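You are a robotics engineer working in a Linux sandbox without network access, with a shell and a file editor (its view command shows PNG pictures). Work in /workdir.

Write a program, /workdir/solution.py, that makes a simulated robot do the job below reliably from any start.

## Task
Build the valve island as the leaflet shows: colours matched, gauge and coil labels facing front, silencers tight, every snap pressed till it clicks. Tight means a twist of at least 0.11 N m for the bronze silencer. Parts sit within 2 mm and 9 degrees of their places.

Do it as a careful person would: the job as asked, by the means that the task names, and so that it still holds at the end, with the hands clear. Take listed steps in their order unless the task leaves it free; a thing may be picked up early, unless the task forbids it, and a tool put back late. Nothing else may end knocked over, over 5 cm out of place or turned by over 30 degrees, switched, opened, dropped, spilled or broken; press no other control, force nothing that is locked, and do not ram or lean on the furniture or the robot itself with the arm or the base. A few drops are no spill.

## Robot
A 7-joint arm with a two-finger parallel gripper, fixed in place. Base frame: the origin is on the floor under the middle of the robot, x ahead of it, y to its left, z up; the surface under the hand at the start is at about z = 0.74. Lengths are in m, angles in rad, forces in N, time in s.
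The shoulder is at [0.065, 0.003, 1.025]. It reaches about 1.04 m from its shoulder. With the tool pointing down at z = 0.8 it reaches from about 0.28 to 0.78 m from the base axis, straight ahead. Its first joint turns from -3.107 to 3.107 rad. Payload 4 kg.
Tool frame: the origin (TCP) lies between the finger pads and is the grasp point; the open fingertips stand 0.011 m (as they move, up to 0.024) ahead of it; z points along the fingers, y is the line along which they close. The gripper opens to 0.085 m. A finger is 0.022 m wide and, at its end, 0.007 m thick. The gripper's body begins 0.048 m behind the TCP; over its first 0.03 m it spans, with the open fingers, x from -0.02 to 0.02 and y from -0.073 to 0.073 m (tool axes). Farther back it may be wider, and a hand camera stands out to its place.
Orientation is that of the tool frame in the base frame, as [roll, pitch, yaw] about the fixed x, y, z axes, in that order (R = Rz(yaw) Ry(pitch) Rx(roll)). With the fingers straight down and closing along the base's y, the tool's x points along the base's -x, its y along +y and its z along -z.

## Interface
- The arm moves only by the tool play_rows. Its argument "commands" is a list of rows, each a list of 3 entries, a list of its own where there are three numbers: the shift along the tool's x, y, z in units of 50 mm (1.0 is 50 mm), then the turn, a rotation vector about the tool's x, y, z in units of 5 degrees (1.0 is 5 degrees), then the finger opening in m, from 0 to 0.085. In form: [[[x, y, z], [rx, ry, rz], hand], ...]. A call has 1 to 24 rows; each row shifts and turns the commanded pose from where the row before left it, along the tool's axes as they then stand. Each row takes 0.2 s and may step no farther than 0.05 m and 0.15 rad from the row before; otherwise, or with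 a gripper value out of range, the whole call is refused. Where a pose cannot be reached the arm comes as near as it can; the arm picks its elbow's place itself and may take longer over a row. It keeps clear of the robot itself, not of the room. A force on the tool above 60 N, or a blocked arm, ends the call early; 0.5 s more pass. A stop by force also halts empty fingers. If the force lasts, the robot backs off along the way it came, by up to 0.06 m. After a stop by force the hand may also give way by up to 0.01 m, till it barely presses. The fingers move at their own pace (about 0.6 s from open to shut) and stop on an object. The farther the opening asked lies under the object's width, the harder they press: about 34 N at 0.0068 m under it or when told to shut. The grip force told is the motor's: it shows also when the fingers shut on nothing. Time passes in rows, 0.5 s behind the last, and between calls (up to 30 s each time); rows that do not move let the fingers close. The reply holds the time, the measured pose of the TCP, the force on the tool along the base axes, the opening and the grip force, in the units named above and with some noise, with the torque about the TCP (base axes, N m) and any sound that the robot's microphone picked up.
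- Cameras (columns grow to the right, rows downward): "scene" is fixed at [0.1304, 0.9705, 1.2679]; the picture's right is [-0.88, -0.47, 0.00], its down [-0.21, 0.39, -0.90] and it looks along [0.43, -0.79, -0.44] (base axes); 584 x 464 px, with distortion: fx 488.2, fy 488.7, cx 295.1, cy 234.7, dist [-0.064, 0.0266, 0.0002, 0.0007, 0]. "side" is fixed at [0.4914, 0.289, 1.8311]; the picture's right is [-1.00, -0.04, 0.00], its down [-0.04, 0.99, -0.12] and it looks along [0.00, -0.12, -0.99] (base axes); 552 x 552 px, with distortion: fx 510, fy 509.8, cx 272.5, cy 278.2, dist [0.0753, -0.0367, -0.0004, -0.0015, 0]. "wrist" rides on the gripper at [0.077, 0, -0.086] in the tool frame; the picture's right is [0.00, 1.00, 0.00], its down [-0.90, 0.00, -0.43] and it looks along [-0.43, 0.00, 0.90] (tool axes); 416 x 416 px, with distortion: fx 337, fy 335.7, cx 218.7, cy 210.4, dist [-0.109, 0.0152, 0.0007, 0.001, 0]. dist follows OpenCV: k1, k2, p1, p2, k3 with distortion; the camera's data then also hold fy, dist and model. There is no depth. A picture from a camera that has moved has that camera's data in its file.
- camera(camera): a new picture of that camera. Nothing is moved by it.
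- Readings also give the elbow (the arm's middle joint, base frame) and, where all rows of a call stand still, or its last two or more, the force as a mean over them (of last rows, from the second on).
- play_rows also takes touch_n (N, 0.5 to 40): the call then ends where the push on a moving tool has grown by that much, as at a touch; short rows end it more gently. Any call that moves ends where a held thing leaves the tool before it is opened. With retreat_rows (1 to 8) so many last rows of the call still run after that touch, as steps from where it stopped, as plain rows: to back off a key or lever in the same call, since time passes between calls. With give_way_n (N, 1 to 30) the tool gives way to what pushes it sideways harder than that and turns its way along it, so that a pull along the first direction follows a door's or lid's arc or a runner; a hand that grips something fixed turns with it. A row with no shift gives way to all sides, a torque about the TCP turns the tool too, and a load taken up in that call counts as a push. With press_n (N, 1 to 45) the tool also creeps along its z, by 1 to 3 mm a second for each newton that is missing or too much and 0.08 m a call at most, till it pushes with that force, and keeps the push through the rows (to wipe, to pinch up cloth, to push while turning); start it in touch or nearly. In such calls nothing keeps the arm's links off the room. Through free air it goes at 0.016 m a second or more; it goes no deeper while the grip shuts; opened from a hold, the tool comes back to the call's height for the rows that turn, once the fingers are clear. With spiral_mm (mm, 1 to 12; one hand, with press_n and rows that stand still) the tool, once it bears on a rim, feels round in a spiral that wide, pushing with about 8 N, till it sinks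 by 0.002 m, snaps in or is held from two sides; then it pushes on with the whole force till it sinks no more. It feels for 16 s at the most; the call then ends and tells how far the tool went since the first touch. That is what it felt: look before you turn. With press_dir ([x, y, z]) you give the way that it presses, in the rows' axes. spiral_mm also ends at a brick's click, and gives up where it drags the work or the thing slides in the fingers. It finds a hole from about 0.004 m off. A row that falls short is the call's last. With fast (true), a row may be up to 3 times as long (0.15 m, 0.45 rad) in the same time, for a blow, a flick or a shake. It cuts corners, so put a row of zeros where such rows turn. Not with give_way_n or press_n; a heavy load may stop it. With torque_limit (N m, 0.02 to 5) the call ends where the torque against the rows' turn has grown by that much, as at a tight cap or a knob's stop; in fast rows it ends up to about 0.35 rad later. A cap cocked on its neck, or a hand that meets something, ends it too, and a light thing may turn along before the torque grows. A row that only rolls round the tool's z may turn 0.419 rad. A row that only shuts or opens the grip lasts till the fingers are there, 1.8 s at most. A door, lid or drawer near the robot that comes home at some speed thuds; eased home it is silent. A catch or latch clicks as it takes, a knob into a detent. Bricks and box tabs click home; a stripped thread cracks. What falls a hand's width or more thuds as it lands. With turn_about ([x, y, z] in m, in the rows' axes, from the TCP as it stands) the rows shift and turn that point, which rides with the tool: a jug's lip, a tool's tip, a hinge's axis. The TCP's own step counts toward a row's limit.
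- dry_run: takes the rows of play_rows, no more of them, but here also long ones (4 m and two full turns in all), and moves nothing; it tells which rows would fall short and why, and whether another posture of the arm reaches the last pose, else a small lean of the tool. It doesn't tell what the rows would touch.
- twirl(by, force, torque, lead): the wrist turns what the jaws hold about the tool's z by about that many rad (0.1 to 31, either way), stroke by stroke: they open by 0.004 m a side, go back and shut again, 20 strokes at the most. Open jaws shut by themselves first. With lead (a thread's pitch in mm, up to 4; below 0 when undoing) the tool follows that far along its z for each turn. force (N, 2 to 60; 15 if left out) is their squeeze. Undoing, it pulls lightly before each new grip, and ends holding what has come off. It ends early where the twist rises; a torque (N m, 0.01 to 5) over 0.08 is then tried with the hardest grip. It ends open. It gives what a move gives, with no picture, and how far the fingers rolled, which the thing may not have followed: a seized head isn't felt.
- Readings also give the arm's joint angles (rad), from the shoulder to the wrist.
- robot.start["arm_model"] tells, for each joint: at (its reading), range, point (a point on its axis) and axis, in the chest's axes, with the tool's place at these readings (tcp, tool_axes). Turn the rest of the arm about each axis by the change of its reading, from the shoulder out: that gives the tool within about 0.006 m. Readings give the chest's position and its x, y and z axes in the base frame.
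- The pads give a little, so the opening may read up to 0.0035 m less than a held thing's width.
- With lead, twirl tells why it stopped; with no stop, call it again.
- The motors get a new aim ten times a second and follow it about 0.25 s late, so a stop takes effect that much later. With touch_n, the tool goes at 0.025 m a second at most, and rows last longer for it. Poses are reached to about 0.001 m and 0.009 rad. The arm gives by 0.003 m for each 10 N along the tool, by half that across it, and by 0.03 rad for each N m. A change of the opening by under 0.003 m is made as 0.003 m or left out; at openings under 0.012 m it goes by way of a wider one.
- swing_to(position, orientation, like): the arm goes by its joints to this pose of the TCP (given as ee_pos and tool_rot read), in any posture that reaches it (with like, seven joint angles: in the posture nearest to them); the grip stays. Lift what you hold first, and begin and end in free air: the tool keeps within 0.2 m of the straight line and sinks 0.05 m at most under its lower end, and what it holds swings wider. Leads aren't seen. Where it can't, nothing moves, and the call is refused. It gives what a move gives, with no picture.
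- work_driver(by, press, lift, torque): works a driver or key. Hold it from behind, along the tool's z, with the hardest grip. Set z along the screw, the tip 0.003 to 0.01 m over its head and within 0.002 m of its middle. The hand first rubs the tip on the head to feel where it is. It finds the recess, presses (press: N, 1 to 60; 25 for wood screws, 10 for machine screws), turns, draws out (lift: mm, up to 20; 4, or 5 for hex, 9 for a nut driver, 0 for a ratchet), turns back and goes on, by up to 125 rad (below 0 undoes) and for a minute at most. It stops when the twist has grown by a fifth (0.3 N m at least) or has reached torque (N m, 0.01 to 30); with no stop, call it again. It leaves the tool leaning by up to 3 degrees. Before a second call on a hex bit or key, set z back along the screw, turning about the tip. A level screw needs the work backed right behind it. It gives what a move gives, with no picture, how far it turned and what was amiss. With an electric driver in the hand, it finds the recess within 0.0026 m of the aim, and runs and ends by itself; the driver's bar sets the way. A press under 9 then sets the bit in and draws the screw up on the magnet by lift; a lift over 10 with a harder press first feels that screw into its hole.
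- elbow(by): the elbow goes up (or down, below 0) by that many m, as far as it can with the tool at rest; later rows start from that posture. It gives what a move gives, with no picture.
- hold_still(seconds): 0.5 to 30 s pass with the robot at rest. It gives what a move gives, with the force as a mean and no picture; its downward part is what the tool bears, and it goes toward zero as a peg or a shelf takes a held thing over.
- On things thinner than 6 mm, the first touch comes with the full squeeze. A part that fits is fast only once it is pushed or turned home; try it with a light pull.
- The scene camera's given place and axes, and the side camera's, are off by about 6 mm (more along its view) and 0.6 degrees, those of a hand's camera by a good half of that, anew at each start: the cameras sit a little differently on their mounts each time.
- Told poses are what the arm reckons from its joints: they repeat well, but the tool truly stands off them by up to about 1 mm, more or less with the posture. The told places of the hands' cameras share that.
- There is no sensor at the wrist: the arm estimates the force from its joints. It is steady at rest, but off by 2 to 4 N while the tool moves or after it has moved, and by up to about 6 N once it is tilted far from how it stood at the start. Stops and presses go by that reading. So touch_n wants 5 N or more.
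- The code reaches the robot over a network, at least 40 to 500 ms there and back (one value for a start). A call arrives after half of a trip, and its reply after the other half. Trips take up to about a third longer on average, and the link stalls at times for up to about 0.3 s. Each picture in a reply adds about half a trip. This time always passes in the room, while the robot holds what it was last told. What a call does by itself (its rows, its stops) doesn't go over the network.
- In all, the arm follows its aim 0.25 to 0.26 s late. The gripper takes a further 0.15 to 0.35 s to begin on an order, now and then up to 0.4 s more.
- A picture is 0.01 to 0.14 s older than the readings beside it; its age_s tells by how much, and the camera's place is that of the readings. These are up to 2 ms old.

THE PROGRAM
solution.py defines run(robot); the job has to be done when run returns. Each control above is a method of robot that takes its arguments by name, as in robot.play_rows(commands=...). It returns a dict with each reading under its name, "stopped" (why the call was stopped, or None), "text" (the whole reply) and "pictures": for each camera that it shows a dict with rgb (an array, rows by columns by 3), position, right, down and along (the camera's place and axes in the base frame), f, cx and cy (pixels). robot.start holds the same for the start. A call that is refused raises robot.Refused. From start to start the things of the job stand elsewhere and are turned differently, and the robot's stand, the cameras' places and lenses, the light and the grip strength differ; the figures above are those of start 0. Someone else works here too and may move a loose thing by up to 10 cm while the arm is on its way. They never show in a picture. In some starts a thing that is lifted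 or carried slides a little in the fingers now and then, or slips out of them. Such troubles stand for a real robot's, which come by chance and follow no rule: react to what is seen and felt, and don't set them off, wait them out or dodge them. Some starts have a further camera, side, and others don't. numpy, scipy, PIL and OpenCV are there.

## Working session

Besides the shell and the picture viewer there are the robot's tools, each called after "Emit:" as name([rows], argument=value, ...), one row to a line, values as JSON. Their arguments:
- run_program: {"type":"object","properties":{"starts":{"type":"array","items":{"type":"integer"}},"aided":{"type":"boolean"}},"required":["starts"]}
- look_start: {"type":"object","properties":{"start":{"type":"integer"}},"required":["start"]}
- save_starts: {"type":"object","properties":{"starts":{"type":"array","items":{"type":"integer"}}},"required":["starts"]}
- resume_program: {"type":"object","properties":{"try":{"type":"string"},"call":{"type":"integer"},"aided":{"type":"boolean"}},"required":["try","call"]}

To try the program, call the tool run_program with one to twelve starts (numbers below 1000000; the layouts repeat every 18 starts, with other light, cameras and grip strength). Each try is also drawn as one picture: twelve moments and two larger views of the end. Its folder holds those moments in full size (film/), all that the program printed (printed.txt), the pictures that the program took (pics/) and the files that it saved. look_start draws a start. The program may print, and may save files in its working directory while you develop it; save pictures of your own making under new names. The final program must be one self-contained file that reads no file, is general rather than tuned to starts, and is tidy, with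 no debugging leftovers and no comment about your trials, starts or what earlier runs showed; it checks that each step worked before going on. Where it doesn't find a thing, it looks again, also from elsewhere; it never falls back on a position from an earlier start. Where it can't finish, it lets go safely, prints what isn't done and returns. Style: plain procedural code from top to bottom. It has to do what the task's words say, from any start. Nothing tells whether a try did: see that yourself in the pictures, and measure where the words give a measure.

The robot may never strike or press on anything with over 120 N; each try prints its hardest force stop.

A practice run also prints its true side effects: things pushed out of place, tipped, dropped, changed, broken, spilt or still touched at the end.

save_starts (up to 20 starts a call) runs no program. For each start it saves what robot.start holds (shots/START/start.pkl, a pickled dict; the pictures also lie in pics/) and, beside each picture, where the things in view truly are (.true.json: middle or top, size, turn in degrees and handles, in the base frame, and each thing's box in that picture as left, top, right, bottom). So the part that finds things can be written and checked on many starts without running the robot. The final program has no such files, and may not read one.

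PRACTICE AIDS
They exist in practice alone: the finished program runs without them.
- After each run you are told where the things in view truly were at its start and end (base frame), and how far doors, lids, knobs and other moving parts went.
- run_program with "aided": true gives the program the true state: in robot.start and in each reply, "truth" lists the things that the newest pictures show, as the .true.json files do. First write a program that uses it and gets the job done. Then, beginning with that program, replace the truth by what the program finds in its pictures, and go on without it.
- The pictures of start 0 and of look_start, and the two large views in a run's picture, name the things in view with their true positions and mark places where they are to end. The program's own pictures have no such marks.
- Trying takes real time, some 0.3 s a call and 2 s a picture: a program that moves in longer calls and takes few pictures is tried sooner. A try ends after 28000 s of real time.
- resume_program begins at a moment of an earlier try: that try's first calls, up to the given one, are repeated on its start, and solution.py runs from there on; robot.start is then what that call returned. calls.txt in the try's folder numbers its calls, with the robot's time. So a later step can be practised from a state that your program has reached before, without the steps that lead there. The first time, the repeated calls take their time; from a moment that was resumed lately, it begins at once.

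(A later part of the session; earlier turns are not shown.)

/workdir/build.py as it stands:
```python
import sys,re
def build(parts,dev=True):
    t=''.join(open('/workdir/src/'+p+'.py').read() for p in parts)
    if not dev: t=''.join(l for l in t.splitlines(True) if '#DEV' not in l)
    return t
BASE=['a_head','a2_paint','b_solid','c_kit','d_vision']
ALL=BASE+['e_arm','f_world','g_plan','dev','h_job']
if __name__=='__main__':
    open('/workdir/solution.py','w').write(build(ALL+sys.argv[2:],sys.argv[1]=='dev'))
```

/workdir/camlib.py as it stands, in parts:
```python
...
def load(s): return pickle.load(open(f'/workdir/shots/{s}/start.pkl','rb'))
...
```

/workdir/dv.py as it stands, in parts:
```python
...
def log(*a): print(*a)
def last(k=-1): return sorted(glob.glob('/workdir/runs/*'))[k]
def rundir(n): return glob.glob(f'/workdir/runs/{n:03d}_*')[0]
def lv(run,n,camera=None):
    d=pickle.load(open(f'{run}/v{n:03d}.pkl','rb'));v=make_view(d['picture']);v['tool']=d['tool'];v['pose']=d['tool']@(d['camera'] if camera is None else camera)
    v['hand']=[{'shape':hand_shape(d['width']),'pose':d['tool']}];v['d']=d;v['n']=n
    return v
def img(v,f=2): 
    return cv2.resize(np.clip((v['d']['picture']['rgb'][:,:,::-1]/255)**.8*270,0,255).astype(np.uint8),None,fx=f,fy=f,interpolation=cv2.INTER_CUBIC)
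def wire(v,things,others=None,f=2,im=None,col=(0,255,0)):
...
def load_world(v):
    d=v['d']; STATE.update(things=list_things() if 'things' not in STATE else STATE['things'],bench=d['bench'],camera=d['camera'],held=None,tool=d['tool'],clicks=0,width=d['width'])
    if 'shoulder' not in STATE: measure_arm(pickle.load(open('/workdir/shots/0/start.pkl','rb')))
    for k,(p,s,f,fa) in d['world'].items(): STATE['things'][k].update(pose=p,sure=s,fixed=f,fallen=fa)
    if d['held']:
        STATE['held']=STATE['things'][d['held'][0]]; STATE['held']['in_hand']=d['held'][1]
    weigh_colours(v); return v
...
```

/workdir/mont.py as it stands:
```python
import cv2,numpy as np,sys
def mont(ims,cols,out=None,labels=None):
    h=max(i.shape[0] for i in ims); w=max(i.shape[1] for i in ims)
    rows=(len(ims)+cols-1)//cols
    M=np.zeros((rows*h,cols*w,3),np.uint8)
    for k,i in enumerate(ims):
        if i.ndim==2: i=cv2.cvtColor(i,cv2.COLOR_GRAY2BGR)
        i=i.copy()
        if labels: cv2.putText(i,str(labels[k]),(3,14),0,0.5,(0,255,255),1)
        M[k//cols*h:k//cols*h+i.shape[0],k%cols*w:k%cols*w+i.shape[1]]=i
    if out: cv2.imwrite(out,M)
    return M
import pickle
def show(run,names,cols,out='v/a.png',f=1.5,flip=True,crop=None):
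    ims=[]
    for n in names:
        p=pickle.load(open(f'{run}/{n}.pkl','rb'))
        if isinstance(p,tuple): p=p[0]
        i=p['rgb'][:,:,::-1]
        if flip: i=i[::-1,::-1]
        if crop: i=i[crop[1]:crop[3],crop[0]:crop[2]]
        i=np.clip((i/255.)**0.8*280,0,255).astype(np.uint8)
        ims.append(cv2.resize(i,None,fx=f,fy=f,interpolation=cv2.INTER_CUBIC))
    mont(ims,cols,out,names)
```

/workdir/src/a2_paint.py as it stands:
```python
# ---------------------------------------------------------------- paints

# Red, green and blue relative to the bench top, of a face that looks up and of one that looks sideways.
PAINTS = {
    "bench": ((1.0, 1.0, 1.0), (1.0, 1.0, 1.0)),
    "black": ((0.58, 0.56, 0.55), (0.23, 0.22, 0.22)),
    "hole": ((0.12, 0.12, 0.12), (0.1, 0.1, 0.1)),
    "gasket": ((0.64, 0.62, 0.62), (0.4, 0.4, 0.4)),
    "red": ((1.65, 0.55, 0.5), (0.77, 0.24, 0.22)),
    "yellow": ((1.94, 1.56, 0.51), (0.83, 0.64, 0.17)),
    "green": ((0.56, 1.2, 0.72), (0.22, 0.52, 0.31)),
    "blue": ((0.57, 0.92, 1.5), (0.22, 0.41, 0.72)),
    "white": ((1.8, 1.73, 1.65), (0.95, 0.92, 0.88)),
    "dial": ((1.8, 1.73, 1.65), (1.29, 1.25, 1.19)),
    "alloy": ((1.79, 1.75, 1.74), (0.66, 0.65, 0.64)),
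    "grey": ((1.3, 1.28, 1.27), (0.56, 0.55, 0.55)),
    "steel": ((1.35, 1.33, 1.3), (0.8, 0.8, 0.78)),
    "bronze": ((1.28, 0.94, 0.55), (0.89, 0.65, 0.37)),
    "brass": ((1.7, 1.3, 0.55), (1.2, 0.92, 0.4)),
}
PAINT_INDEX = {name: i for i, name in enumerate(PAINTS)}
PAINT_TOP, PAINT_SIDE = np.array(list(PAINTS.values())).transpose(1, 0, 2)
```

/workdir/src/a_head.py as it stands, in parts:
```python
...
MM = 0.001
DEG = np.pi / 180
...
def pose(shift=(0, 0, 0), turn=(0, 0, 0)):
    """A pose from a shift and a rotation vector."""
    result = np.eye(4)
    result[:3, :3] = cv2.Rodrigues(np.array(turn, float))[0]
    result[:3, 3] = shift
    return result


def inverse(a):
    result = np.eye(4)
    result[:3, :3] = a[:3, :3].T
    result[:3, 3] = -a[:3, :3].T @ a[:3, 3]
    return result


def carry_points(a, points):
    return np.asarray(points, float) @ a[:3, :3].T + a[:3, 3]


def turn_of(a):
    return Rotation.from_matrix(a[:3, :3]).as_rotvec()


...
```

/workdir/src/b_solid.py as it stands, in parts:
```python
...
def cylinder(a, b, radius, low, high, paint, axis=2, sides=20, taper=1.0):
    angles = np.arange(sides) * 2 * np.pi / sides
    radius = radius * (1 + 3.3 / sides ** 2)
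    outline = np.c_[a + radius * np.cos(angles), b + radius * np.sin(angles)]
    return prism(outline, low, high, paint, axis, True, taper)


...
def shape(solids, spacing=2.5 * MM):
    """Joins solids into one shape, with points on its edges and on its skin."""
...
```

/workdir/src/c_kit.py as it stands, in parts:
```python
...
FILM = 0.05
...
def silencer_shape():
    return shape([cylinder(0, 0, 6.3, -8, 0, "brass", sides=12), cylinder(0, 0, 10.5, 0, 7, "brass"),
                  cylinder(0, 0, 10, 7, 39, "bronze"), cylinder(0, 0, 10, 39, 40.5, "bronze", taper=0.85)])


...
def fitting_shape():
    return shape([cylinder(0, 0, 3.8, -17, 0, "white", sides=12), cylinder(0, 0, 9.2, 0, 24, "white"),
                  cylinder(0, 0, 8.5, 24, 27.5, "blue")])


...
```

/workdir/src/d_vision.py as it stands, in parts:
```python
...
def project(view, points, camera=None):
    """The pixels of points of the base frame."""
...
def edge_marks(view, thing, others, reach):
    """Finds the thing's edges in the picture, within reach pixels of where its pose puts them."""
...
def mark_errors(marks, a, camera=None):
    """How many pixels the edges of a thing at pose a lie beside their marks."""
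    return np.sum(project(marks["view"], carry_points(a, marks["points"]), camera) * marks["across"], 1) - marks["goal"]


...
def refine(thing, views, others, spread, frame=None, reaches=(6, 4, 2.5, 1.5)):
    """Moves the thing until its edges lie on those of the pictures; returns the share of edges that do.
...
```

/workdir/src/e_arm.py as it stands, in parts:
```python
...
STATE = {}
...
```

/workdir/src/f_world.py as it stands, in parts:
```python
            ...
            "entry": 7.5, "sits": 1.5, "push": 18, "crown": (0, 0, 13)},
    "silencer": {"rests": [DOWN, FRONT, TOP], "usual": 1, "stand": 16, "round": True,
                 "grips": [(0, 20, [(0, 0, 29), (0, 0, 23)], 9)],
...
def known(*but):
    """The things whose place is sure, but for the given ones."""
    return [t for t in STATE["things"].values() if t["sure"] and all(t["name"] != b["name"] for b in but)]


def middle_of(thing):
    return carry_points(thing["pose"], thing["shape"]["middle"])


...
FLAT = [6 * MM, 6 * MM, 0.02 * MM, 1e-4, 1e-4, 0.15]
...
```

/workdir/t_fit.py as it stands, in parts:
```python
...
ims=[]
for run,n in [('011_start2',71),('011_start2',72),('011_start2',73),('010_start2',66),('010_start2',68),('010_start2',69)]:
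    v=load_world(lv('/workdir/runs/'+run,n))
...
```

View /workdir/v/a.png

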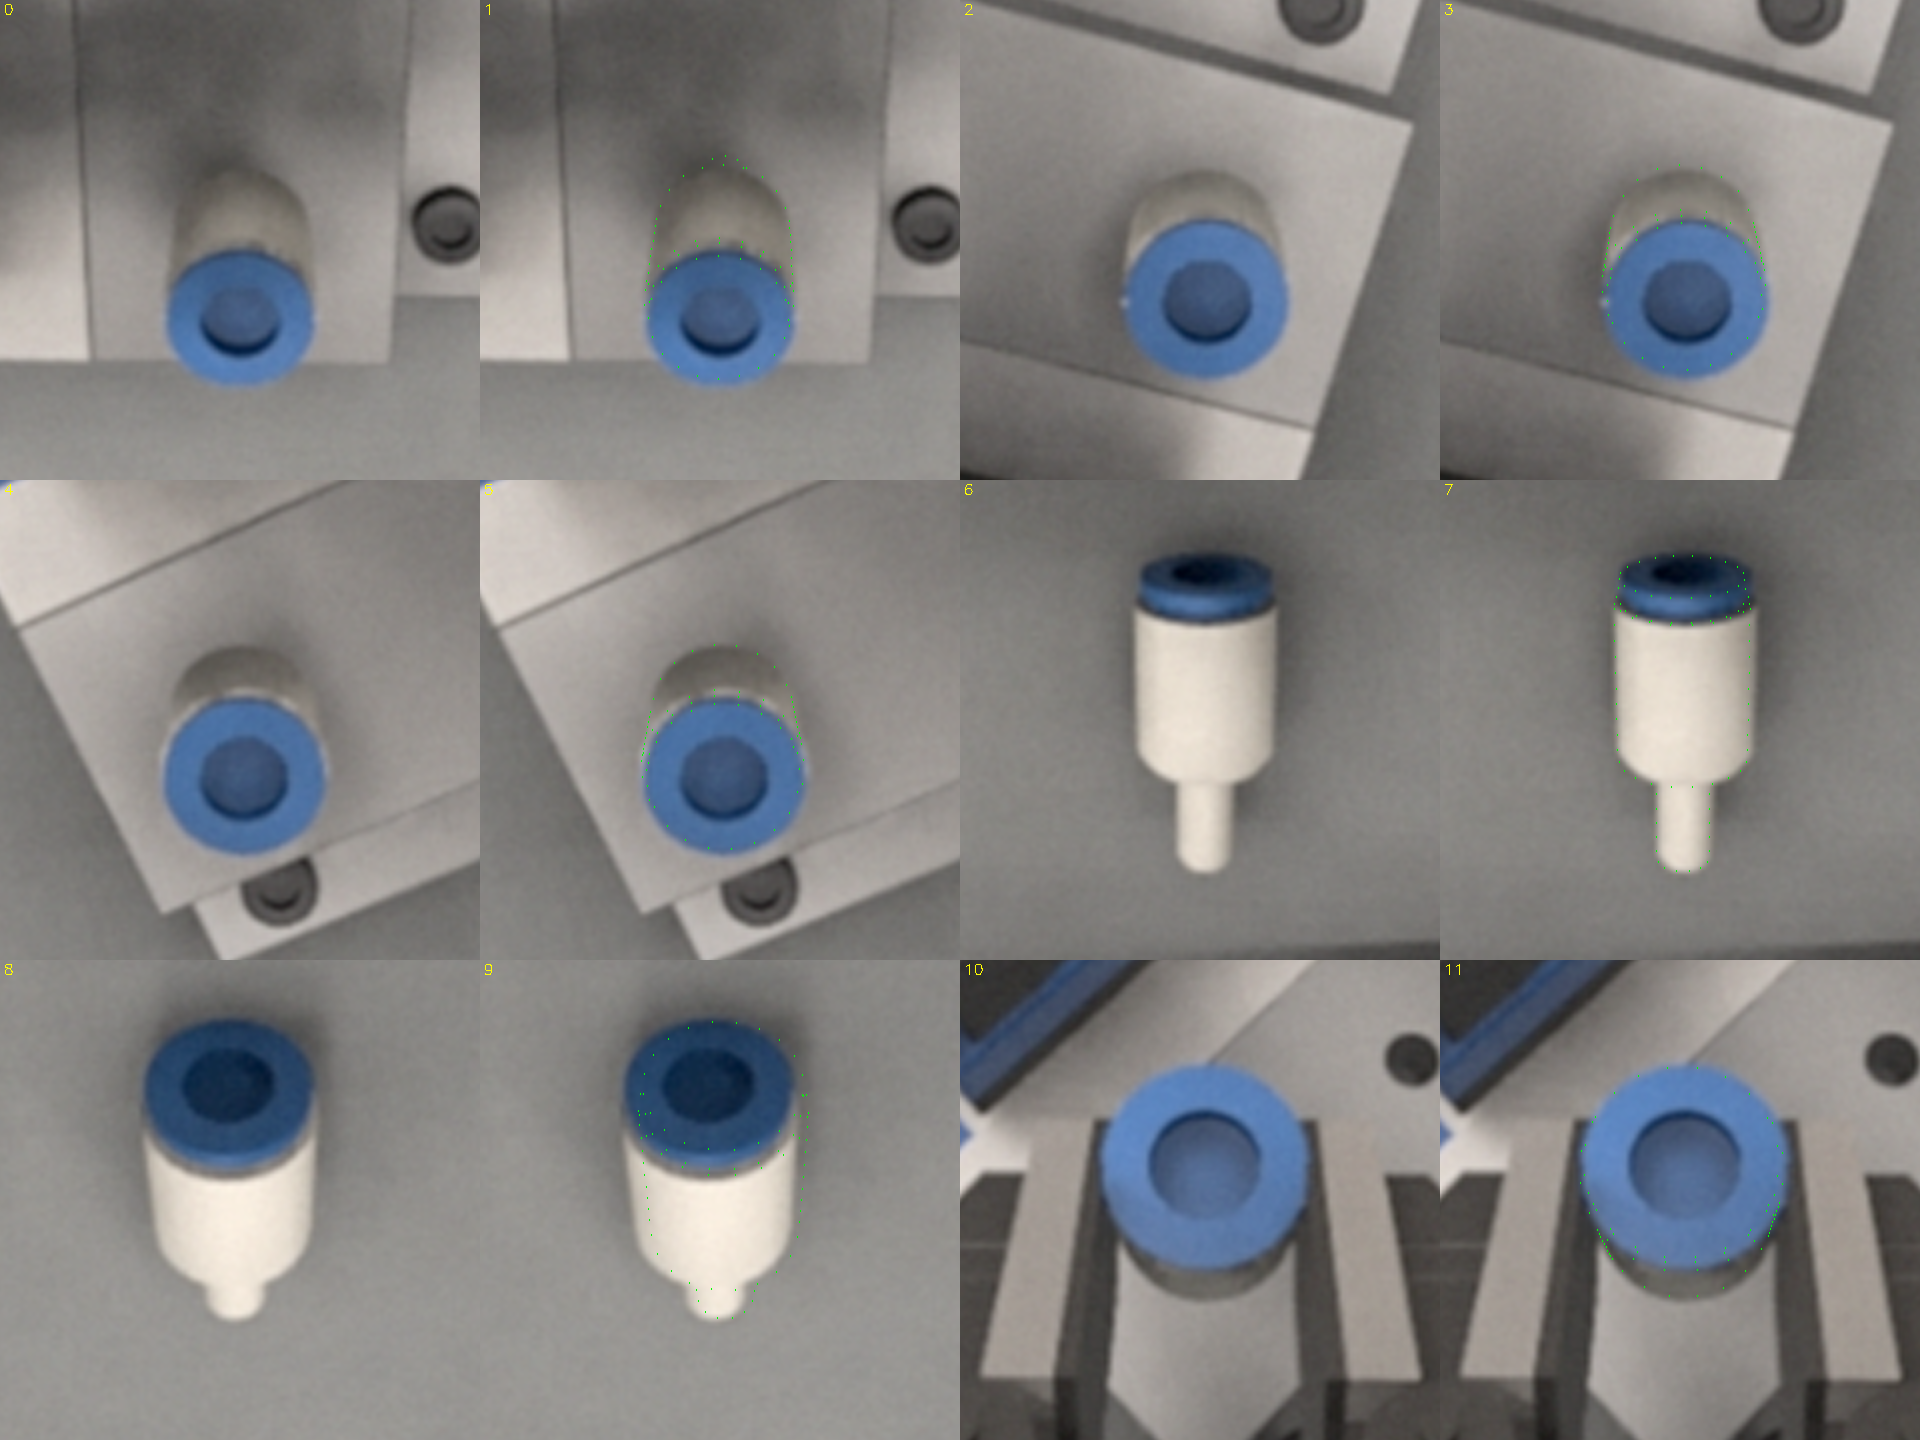

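```bash
cd /workdir && cat > t_fit2.py <<'E'
exec(open('dv.py').read())
def fit(make,p0,cases,name,iters=4):
    p=np.array(p0,float); data=[]
    for run,ns,nm,spread in cases:
        vs=[load_world(lv('/workdir/runs/'+run,n)) for n in ns]
        t=dict(STATE['things'][nm]); 
        data.append((vs,t,[dict(o) for o in known(t)],spread))
    for it in range(iters):
        s=make(p); J=[];E=[];W=[];blocks=[]
        ss=[make(p+0.02*e) for e in np.eye(len(p))]
        for vs,t,others,spread in data:
            t['shape']=s
            ag=refine(t,vs,others,spread,reaches=(4,2.5,1.5)); print(round(ag,2),end=' ')
            Jc=[];Jp=[]
            for v in vs:
                m=edge_marks(v,t,others,2.5)
                e=mark_errors(m,t['pose']); E.append(e); W.append(m['weight'])
                J.append(np.stack([(mark_errors(dict(m,points=q['edge'][m['index']]),t['pose'])-e)/0.02 if len(q['edge'])==len(s['edge']) else 0*e for q in ss],1))
                Jp.append(np.stack([(mark_errors(m,pose(1e-5*d)@t['pose'])-e)/1e-2 for d in np.eye(3)[:2]],1))
            blocks.append(np.vstack(Jp))
        import scipy.linalg
        A=np.c_[np.vstack(J),scipy.linalg.block_diag(*blocks)]; e=np.concatenate(E); w=np.concatenate(W)/(1+(e/1.0)**2)
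        d=-np.linalg.solve(A.T@(A*w[:,None])+np.eye(A.shape[1])*1,A.T@(w*e))
        p+=d[:len(p)]; print(name,p.round(2))
    for vs,t,o,sp in data: print(t['pose'][:3,3])
    return p,data
def mk(p): return shape([cylinder(0,0,p[0],-p[1],0,'white',sides=12),cylinder(0,0,p[2],0,p[3],'white'),cylinder(0,0,p[4],p[3]+1,p[5],'blue'),cylinder(0,0,p[6],p[5],p[5]+FILM,'bore',sides=12)],4*MM)
PAINTS['bore']=((0.42,0.6,0.95),(0.1,0.2,0.35)); PAINT_INDEX={name: i for i, name in enumerate(PAINTS)}; PAINT_TOP, PAINT_SIDE = np.array(list(PAINTS.values())).transpose(1, 0, 2)
fit(mk,[3.8,17,9.2,24,8.9,27.5,4.7],[('011_start2',[71,72,73],'fitting',FLAT),('010_start2',[66],'fitting',FLAT),('010_start2',[68],'fitting',FLAT)],'fitting')
def mk(p): return shape([cylinder(0, 0, 6.3, -8, 0, "brass", sides=12), cylinder(0, 0, p[0], 0, p[1], "brass"),
                  cylinder(0, 0, p[2], p[1], p[3], "bronze"), cylinder(0, 0, p[2], p[3], p[4], "bronze", taper=p[5]/10)],4*MM)
fit(mk,[10.5,7,10,39,40.5,8.5],[('010_start2',[61,63],'silencer 2',FLAT),('010_start2',[65],'silencer 1',FLAT),('010_start2',[62],'silencer 1',FLAT),('010_start2',[58],'silencer 2',FLAT)],'silencer')
E
python t_fit2.py
```

```text
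0.63 0.84 0.83 fitting [ 3.66 16.84  9.23 23.98  8.88 27.87  4.87]
0.73 0.83 0.88 fitting [ 3.63 16.75  9.25 24.01  8.86 28.04  4.9 ]
0.74 0.82 0.85 fitting [ 3.61 16.69  9.27 24.05  8.86 28.11  4.92]
0.74 0.81 0.82 fitting [ 3.61 16.65  9.29 24.09  8.87 28.15  4.92]
[ 0.6107 -0.0463  0.7703]
[0.7283 0.0551 0.7496]
[0.4824 0.2194 0.7496]
0.74 0.65 0.62 0.65 silencer [10.36  7.75  9.91 39.13 41.28  8.47]
0.82 0.7 0.66 0.66 silencer [10.23  8.96  9.89 39.2  41.59  8.49]
0.86 0.71 0.66 0.67 silencer [10.11  9.78  9.92 39.05 41.68  8.47]
0.91 0.78 0.7 0.71 silencer [10.02 10.07  9.92 38.98 41.76  8.48]
[0.6588 0.2456 0.7703]
[0.6127 0.2455 0.7703]
[0.7652 0.3298 0.7643]
[0.7651 0.2697 0.7643]
```

```bash
cd /workdir && cat > t_fit3.py <<'E'
exec(open('dv.py').read())
ims=[]
for run,n,nm in [('010_start2',58,'silencer 2'),('010_start2',59,'silencer 2'),('010_start2',60,'silencer 2'),('010_start2',61,'silencer 2'),('010_start2',63,'silencer 1'),('010_start2',65,'silencer 1')]:
    v=load_world(lv('/workdir/runs/'+run,n))
    t=STATE['things'][nm]
    if STATE['held']: t=dict(t,pose=v['tool']@t['in_hand'])
    c=project(v,middle_of(t)).astype(int); f=3; r=80
    a=img(v,f); b=wire(v,[t],[],f=f)
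    for im in (a,b):
        im=cv2.copyMakeBorder(im,r*f,r*f,r*f,r*f,cv2.BORDER_CONSTANT)
        ims.append(im[c[1]*f:(c[1]+2*r)*f,c[0]*f:(c[0]+2*r)*f])
mont(ims,4,'/workdir/v/a.png',list(range(len(ims))))
E
python t_fit3.py
```

```text
(no output)
```

View /workdir/v/a.png

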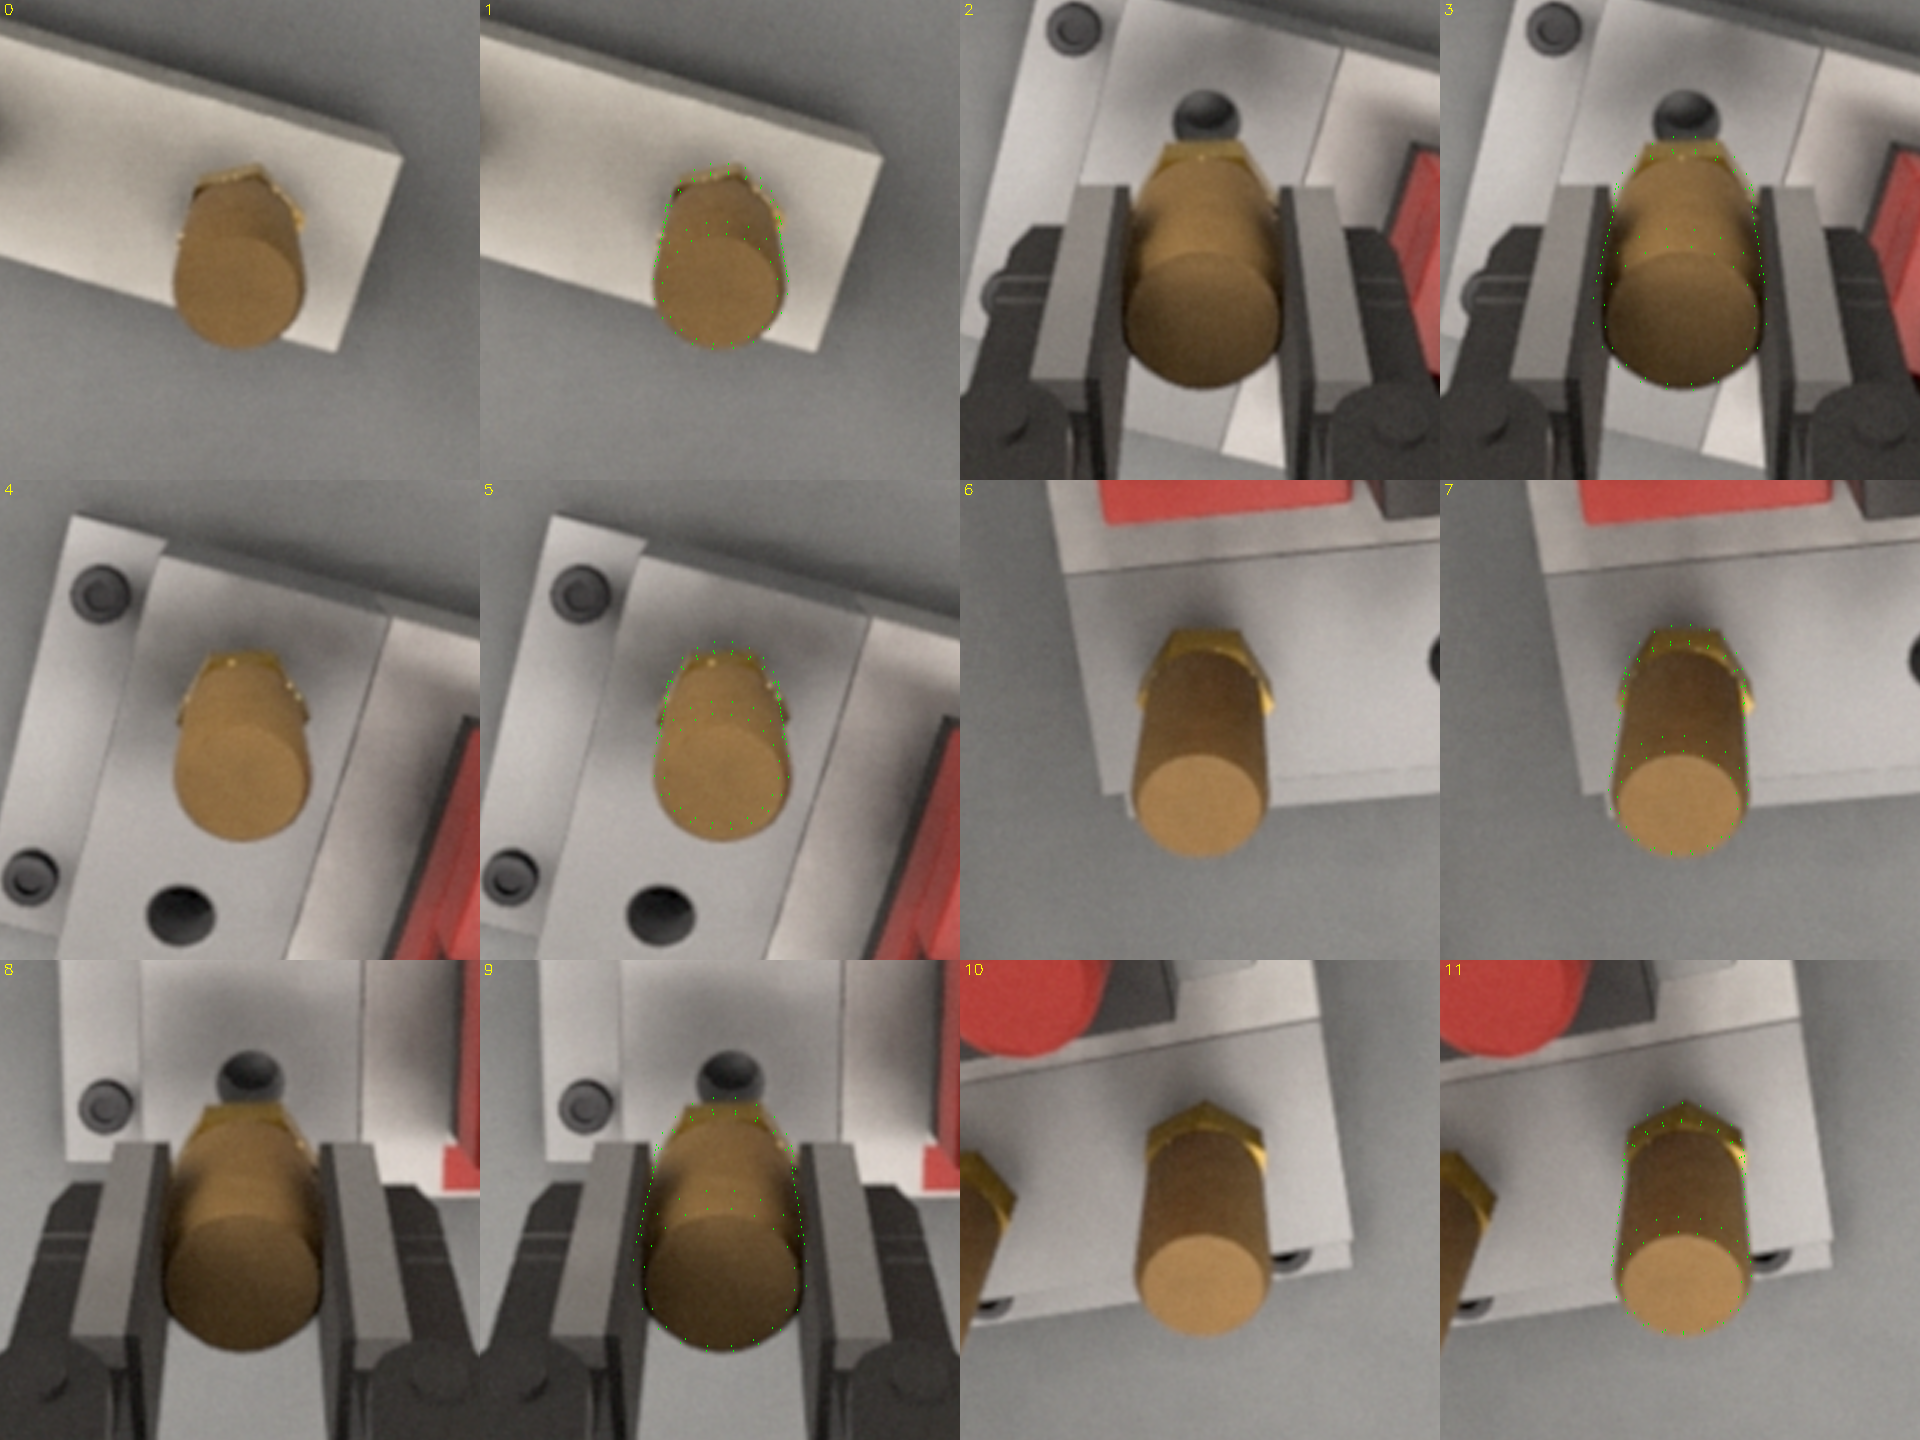

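```bash
cd /workdir && python - <<'E'
s=open('t_fit2.py').read()
s=s[:s.index("def mk(p): return shape([cylinder(0,0,p[0],-p[1]")]+'''
def mk(p): return shape([cylinder(0, 0, 6.3, -8, 0, "brass", sides=12), cylinder(0, 0, p[0], 0, p[1], "brass"),
                  cylinder(0, 0, p[2], p[1], p[3], "bronze"), cylinder(0, 0, p[2], p[3], p[4], "bronze", taper=p[5]/10)],2.5*MM)
for p0 in ([10.3,9,10,38,41,9.1],[10.3,7,10,36,42,9.1]):
  p,data=fit(mk,p0,[('010_start2',[61,63],'silencer 2',FLAT),('010_start2',[65],'silencer 1',FLAT),('010_start2',[62],'silencer 1',FLAT),('010_start2',[58],'silencer 2',FLAT),('009_start6',list(range(1,7)),'silencer 2',FLAT)][:4],'silencer',5)
  for n in (59,63):
    v=load_world(lv('/workdir/runs/010_start2',n)); t=STATE['held']; t['shape']=mk(p)
    trial = dict(t, pose=v["tool"] @ t["in_hand"])
    e=refine(trial, [v], known(), [2 * MM, 0.3 * MM, 3 * MM, 0.005, 0.1, 0.005], v["tool"], (10, 6, 4, 2.5, 1.5))
    a=inverse(v['tool'])@trial['pose']; m=t['shape']['middle']
    print(n,e,(carry_points(a,m)-carry_points(t['in_hand'],m))/MM,turn_of(a@inverse(t['in_hand']))/DEG)
'''
open('t_fit4.py','w').write(s)
E
python t_fit4.py; grep -n "silencer" runs/010_start2/printed.txt | head; python - <<'E'
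import pickle
for n in (58,61,65):
    d=pickle.load(open(f'/workdir/runs/010_start2/v{n:03d}.pkl','rb'))
    for t in d['truth']:
        if 'silen' in str(t): print(n,t)
E
```

```text
0.71 0.69 0.65 0.69 silencer [10.17  9.68  9.97 38.15 41.67  8.72]
0.9 0.82 0.73 0.74 silencer [10.09  9.99  9.98 38.15 41.67  8.56]
0.9 0.85 0.74 0.78 silencer [10.03 10.13  9.97 38.36 41.78  8.51]
0.9 0.86 0.76 0.79 silencer [10.01 10.15  9.95 38.49 41.78  8.51]
0.89 0.86 0.75 0.78 silencer [ 9.99 10.19  9.96 38.53 41.82  8.49]
[0.6587 0.2455 0.7703]
[0.6127 0.2455 0.7703]
[0.7651 0.3298 0.7643]
[0.765  0.2696 0.7643]
59 0.5456296269219213 [0.6796 0.2896 0.3594] [0.1694 2.2453 0.0439]
63 0.5090207090003369 [-0.2709  0.287   0.1831] [ 0.102  -0.2487  0.0267]
0.61 0.58 0.63 0.63 silencer [10.18  8.41 10.01 36.95 41.92  8.82]
0.75 0.69 0.74 0.77 silencer [10.08  9.49  9.99 37.66 41.87  8.62]
0.9 0.8 0.74 0.75 silencer [10.03  9.97  9.98 38.12 41.86  8.55]
0.91 0.86 0.75 0.75 silencer [10.   10.1   9.97 38.36 41.81  8.52]
0.91 0.82 0.75 0.76 silencer [10.01 10.15  9.97 38.36 41.79  8.5 ]
[0.6587 0.2455 0.7703]
[0.6127 0.2455 0.7703]
[0.7651 0.3298 0.7643]
[0.765  0.2696 0.7643]
59 0.5217880642721914 [0.513  0.2809 0.6359] [0.1889 2.4432 0.0476]
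63 0.5287395864767074 [-0.1471  0.2735 -0.0235] [ 0.0773 -0.3397  0.0202]
58 {'name': 'bronze silencer', 'centre': [0.765, 0.33, 0.78], 'size': [0.023, 0.02, 0.049], 'yaw': -90.0, 'tilt': 0, 'foot_top_z': [0.756, 0.805]}
58 {'name': 'bronze silencer', 'centre': [0.765, 0.27, 0.78], 'size': [0.023, 0.02, 0.049], 'yaw': -90.0, 'tilt': 0, 'foot_top_z': [0.756, 0.805]}
61 {'name': 'bronze silencer', 'centre': [0.765, 0.33, 0.78], 'size': [0.023, 0.02, 0.049], 'yaw': -90.0, 'tilt': 0, 'foot_top_z': [0.756, 0.805]}
61 {'name': 'bronze silencer', 'centre': [0.659, 0.246, 0.787], 'size': [0.023, 0.02, 0.049], 'yaw': -97.0, 'tilt': 0, 'foot_top_z': [0.762, 0.811]}
65 {'name': 'bronze silencer', 'centre': [0.613, 0.246, 0.787], 'size': [0.023, 0.02, 0.049], 'yaw': -131.0, 'tilt': 0, 'foot_top_z': [0.762, 0.811]}
65 {'name': 'bronze silencer', 'centre': [0.659, 0.246, 0.787], 'size': [0.023, 0.02, 0.049], 'yaw': -97.0, 'tilt': 0, 'foot_top_z': [0.762, 0.811]}
```

```bash
cd /workdir && python - <<'E'
import re
p='src/c_kit.py'; s=open(p).read()
s=s.replace('''cylinder(0, 0, 10.5, 0, 7, "brass"),
                  cylinder(0, 0, 10, 7, 39, "bronze"), cylinder(0, 0, 10, 39, 40.5, "bronze", taper=0.85)])''','''cylinder(0, 0, 10.1, 0, 10, "brass"),
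                  cylinder(0, 0, 10, 10, 38.4, "bronze"), cylinder(0, 0, 10, 38.4, 41.7, "bronze", taper=0.85)])''')
s=s.replace('''    return shape([cylinder(0, 0, 3.8, -17, 0, "white", sides=12), cylinder(0, 0, 9.2, 0, 24, "white"),
                  cylinder(0, 0, 8.5, 24, 27.5, "blue")])''','''    return shape([cylinder(0, 0, 3.7, -16.8, 0, "white", sides=12), cylinder(0, 0, 9.25, 0, 24, "white"),
                  cylinder(0, 0, 8.9, 24, 28, "blue"), cylinder(0, 0, 4.9, 28, 28 + FILM, "navy", sides=12)])''')
open(p,'w').write(s)
p='src/a2_paint.py'; s=open(p).read()
s=s.replace('''    "white":''','''    "navy": ((0.42, 0.6, 0.95), (0.12, 0.22, 0.38)),
    "white":''',1)
open(p,'w').write(s)
E
grep "==\| grip\| aim\|check\|touch\|spiral" runs/010_start2/log.txt | grep -v "stopped in" | cut -c1-150 | head -90
```

```text
[56s v11] == blanking plate
[86s v13]   grip 0.93 [-0.4  0.3  3.3] [0.  0.4 0. ] w 0.028
[86s v13]   aim 0.76 [-0.0919  0.0665 -0.0021]
[94s v13]     touch [-0.1 -0.1  4.1] F [0. 0. 5.] w 28.0 37.0  stop
[105s v14]   check e/c/s 0.96 0.86 1.00 [-0.5 -0.1 -0.5] [ 0.1 -0.8 -0.1]
[105s v14] == red valve
[130s v16]   grip 0.79 [-1.9  0.4  1.9] [ 0.1  4.2 -0.1] w 0.028
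[158s v18]   grip 0.74 [-0.5  0.2  0.7] [-0.2  0.4  0.1] w 0.028
[158s v18]   aim 0.76 [ 0.3476 -0.3418  0.0001]
[164s v18]     touch [-0.   0.1  1.6] F [ 2. -1.  4.] w 28.0 38.2  stop
[174s v19]   check e/c/s 0.88 0.76 1.00 [-0.5 -0.2 -0.5] [-0.2 -0.6 -0.1]
[174s v19] == yellow valve
[191s v21]   grip 0.61 [-0.7  0.5  0.2] [ 0.2  0.5 -0.1] w 0.064
[191s v21]   aim 0.9 [-0.0234 -0.2435 -0.0009]
[197s v21]     touch [-0.2  0.3  1.4] F [ 4. -0.  6.] w 64.0 40.4  stop
[208s v22]   check e/c/s 0.90 0.85 1.00 [-0.1  0.   1.5] [-0.6 -0.1 -0.2]
[228s v23]   check e/c/s 0.65 0.77 1.00 [ 0.  -0.5  0. ] [ 0.4 -0.2 -0.1]
[228s v23] == green valve
[251s v25]   grip 0.63 [-0.3  0.5  1.2] [0.  0.4 0.2] w 0.064
[293s v27]   grip 0.68 [ 0.6  0.  -1.6] [-0.  -1.9  0.4] w 0.064
[293s v27]   aim 0.88 [-0.5343  0.2022 -0.0013]
[302s v27]     touch [ 0.1 -0.1  1.4] F [ 1. -0.  3.] w 64.0 39.5  stop
[312s v28]   check e/c/s 0.83 0.76 1.00 [-0.3  0.5 -0.3] [-0.5 -0.2  0. ]
[312s v28] == blue valve
[330s v30]   grip 0.85 [-0.4  0.2  0.2] [0.1 0.4 0.1] w 0.028
[330s v30]   aim 0.65 [-0.4203  0.349   0.0001]
[335s v30]     touch [ 0.2 -0.2  1.2] F [4. 0. 7.] w 28.0 42.1  stop
[346s v31]   check e/c/s 0.84 0.87 1.00 [-0.2  0.  -0.1] [ 0.1 -0.1 -0.3]
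[346s v31] == coil on the red valve
[363s v33]   grip 0.61 [-1.1  0.2  1. ] [-0.  -0.2  0.1] w 0.024
[363s v33]   aim 0.89 [-0.1594 -0.0634  0.0002]
[370s v33]     touch [-0.   0.  -0.2] F [ 4. -2.  6.] w 24.0 37.5  
[381s v34]   check e/c/s 0.78 0.57 0.85 [-0.8 -0.6 -0.7] [ 0.2 -1.   0.5]
[381s v34] == coil on the yellow valve
[397s v36]   grip 0.67 [-0.3  0.2  0.8] [-0.1 -0.5  0.1] w 0.024
[397s v36]   aim 0.71 [ 0.0195 -0.0746  0.0003]
[406s v36]     touch [-0.3  0.2  0.1] F [ 3. -1.  3.] w 24.0 39.3  stop
[417s v37]   check e/c/s 0.72 0.51 0.83 [-0.8 -0.2 -0.7] [-0.2 -0.7  0. ]
[417s v37] == coil on the green valve
[434s v39]   grip 0.62 [-0.8  0.2  3.5] [-0.   1.7  0.1] w 0.024
[434s v39]   aim 0.8 [-0.1486 -0.1152  0.0002]
[443s v39]     touch [ 0.1 -0.2  2.7] F [ 2. -0.  2.] w 24.0 37.3  stop
[454s v40]   check e/c/s 0.72 0.90 0.82 [-0.3  0.  -1.1] [-0.   0.  -0.8]
[454s v40] == coil on the blue valve
[470s v42]   grip 0.73 [-1.4  0.2  0.6] [-0.  -0.2  0.1] w 0.024
[470s v42]   aim 0.94 [-0.3473 -0.1285  0.0002]
[476s v42]     touch [ 0.4 -0.  -0.3] F [ 3. -0.  5.] w 24.0 36.9  stop
[487s v43]   check e/c/s 0.87 0.79 0.84 [-0.5 -0.4 -0.7] [ 0.2 -0.3  0.6]
[487s v43] == red cap
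[504s v45]   grip 0.82 [-0.7  0.2  0.9] [ 0.  -1.5  0. ] w 0.0168
[504s v45]   aim 0.61 [ 0.112   0.0268 -0.0001]
[512s v45]     touch [ 0.5 -0.1  1.7] F [3. 2. 5.] w 16.8 39.8  stop
[523s v46]   check e/c/s 0.89 1.01 1.00 [ 0.2 -0.2  0.5] [0.7 0.3 0.4]
[523s v46] == yellow cap
[540s v47] == green cap
[558s v49]   grip 0.82 [-0.4  0.3  0.3] [ 0.  -0.4  0. ] w 0.0168
[558s v49]   aim 0.66 [-0.1889 -0.2933 -0.    ]
[565s v49]     touch [0.5 0.  1.5] F [ 3. -1.  3.] w 16.8 35.0  stop
[574s v50]   check e/c/s 0.70 1.10 1.00 [0.3 0.1 0.4] [0.2 0.4 0.1]
[574s v50] == blue cap
[591s v52]   grip 0.58 [-0.4  0.2  1. ] [ 0. -0. -0.] w 0.0168
[591s v52]   aim 0.88 [-0.2192 -0.1183 -0.0001]
[598s v52]     touch [ 0.6 -0.1  1.7] F [ 2. -2.  3.] w 16.8 34.5  stop
[607s v53]   check e/c/s 0.73 1.15 1.00 [ 0.3 -0.1  1. ] [ 0.2  0.1 -0.1]
[607s v53] == yellow cap
[628s v56]   grip 0.4 [-0.4  0.2  0.3] [ 0.  -1.6  0. ] w 0.0168
[628s v56]   aim 0.66 [-0.0412  0.0157 -0.0001]
[632s v56]     touch [0.6 0.6 1.4] F [ 2. -2.  6.] w 16.8 39.8  
[641s v57]   check e/c/s 0.97 1.03 1.00 [-0.  -0.1  0.1] [ 0.3  0.4 -0.6]
[641s v57] == back silencer
[657s v59]   grip 0.43 [-1.4  0.3  1.7] [ 0.1 -0.1  0. ] w 0.02
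[657s v59]   aim 0.7 [ 0.0448 -0.3806  0.    ]
[662s v59]     touch [-0.   0.7  5.8] F [2. 0. 4.] w 20.0 35.8  stop
[673s v60]   check e/c/s 0.60 1.04 1.00 [-0.1 -0.7  3.9] [-1.1 -0.4 -0.4]
[796s v61]   check e/c/s 0.76 1.06 0.97 [ 0.2  2.  -2.1] [ 0.7 -0.7  1. ]
[796s v61] == front silencer
[814s v63]   grip 0.45 [-1.8  0.3  1.9] [ 0.1 -0.3  0. ] w 0.02
[814s v63]   aim 0.95 [-0.1344 -0.272   0.0004]
[822s v63]     touch [0.4 0.4 5.6] F [ 5. -2.  5.] w 20.0 36.0  stop
[833s v64]   check e/c/s 0.61 1.09 1.00 [-0.9  0.3  3. ] [ 0.5  1.3 -0.3]
[957s v65]   check e/c/s 0.79 1.04 0.97 [ 0.2  2.  -2.1] [ 1.1 -0.5 -0.9]
[957s v65] == push-in fitting
[988s v67]   grip 0.49 [0.1 0.1 0.4] [ 0.  -1.3  0.1] w 0.0188
[1026s v69]   grip 0.53 [-0.   0.3 -0.5] [ 0.1 -1.7  0.1] w 0.0184
[1026s v69]   aim 0.95 [-0.4894  0.4848 -0.0005]
[1034s v69]     touch [-0.1 -0.3 10.1] F [ 2. -1. -2.] w 18.4 39.6  stop
[1052s v69]     spiral [-0.8 -2.8  4.7] F [12.  4.  9.] w 18.8 40.0 {'the tool went since the first touch': [-0.0011, -0.0022, -0.0023]} 
[1063s v70]   check e/c/s 0.57 1.09 1.00 [-0.9 -0.4  7.2] [ 0.2 -0.  -0.4]
[1076s v70] == gauge
[1092s v72]   grip 0.65 [ 0.1  0.2 -0.8] [ 0.1 -1.   0. ] w 0.024
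```

```bash
cd /workdir && grep -l spiral runs/*/calls.txt; grep -h -i "spiral" runs/*/calls.txt | cut -c1-400; grep -h -i -A2 "spiral" runs/00[3-8]*/log.txt runs/00[3-8]*/printed.txt 2>/dev/null | cut -c1-400 | head -40; cat runs/010_start2/printed.txt | tail -20 | cut -c1-300
```

```text
[85s v2]     spiral [-0.3  0.1 -0.1] [ 0.3 -0.9 -0.4] 0.0279 stopped in row 6: it sank and bears again, or is held from two sides;  {'the tool went since the first touch': [-0.0045, 0.0004, -0.008], 'heard': 'snap'}
[85s v2] t: 85.1
ee_pos: [0.5844, 0.0579, 0.7988]
--
[162s v4]     spiral [-0.7  0.7 -0.3] [ 0.3 -0.7  1.2] 0.024 stopped in row 6: it sank and bears again, or is held from two sides;  {'the tool went since the first touch': [-0.0048, 0.0006, -0.035]}
[163s v4]     eased [-0.4  0.7  1.7] [ 0.7 -0.2  0.5] 0.024  
[164s v4]     open [-0.3  0.7  1.7] [ 0.8 -0.2  1. ] 0.0319  
--
[237s v6]     spiral [0.1 0.4 0.3] [2.7 0.8 0.4] 0.0167 stopped in row 6: it sank and bears again, or is held from two sides;  {'the tool went since the first touch': [-0.0046, 0.0003, -0.0067], 'heard': 'snap'}
[238s v6]     eased [0.2 0.4 0.3] [ 3.7  0.9 -4. ] 0.0167  
[240s v6]     open [0.1 0.4 0.4] [2.4 0.9 0.4] 0.0255  
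--
[367s v10]     spiral [-0.4  0.7  0.8] [0.7 0.1 1.5] 0.0396 stopped in row 6: it sank and bears again, or is held from two sides;  {'the tool went since the first touch': [-0.0046, 0.0017, -0.0157]}
[369s v10]     touch [-0.8  0.3  0.7] [ 0.5  1.5 -0.1] 0.0396 stopped in row 2: the force on the tool changed by as much as was aske 
[371s v10]     press 8 [-0.4  0.4  0.5] [-1.8  0.8  6.8] 0.0396  
Traceback (most recent call last):
  File "solution.py", line 1504, in run
    travel(raised(STATE["tool"], 0.05))
    ~~~~~~^^^^^^^^^^^^^^^^^^^^^^^^^^^^^
  File "solution.py", line 1044, in travel
    raise Trouble(f"the arm did not get there ({reply['stopped']})")
<run_path>.Trouble: the arm did not get there (None)
```

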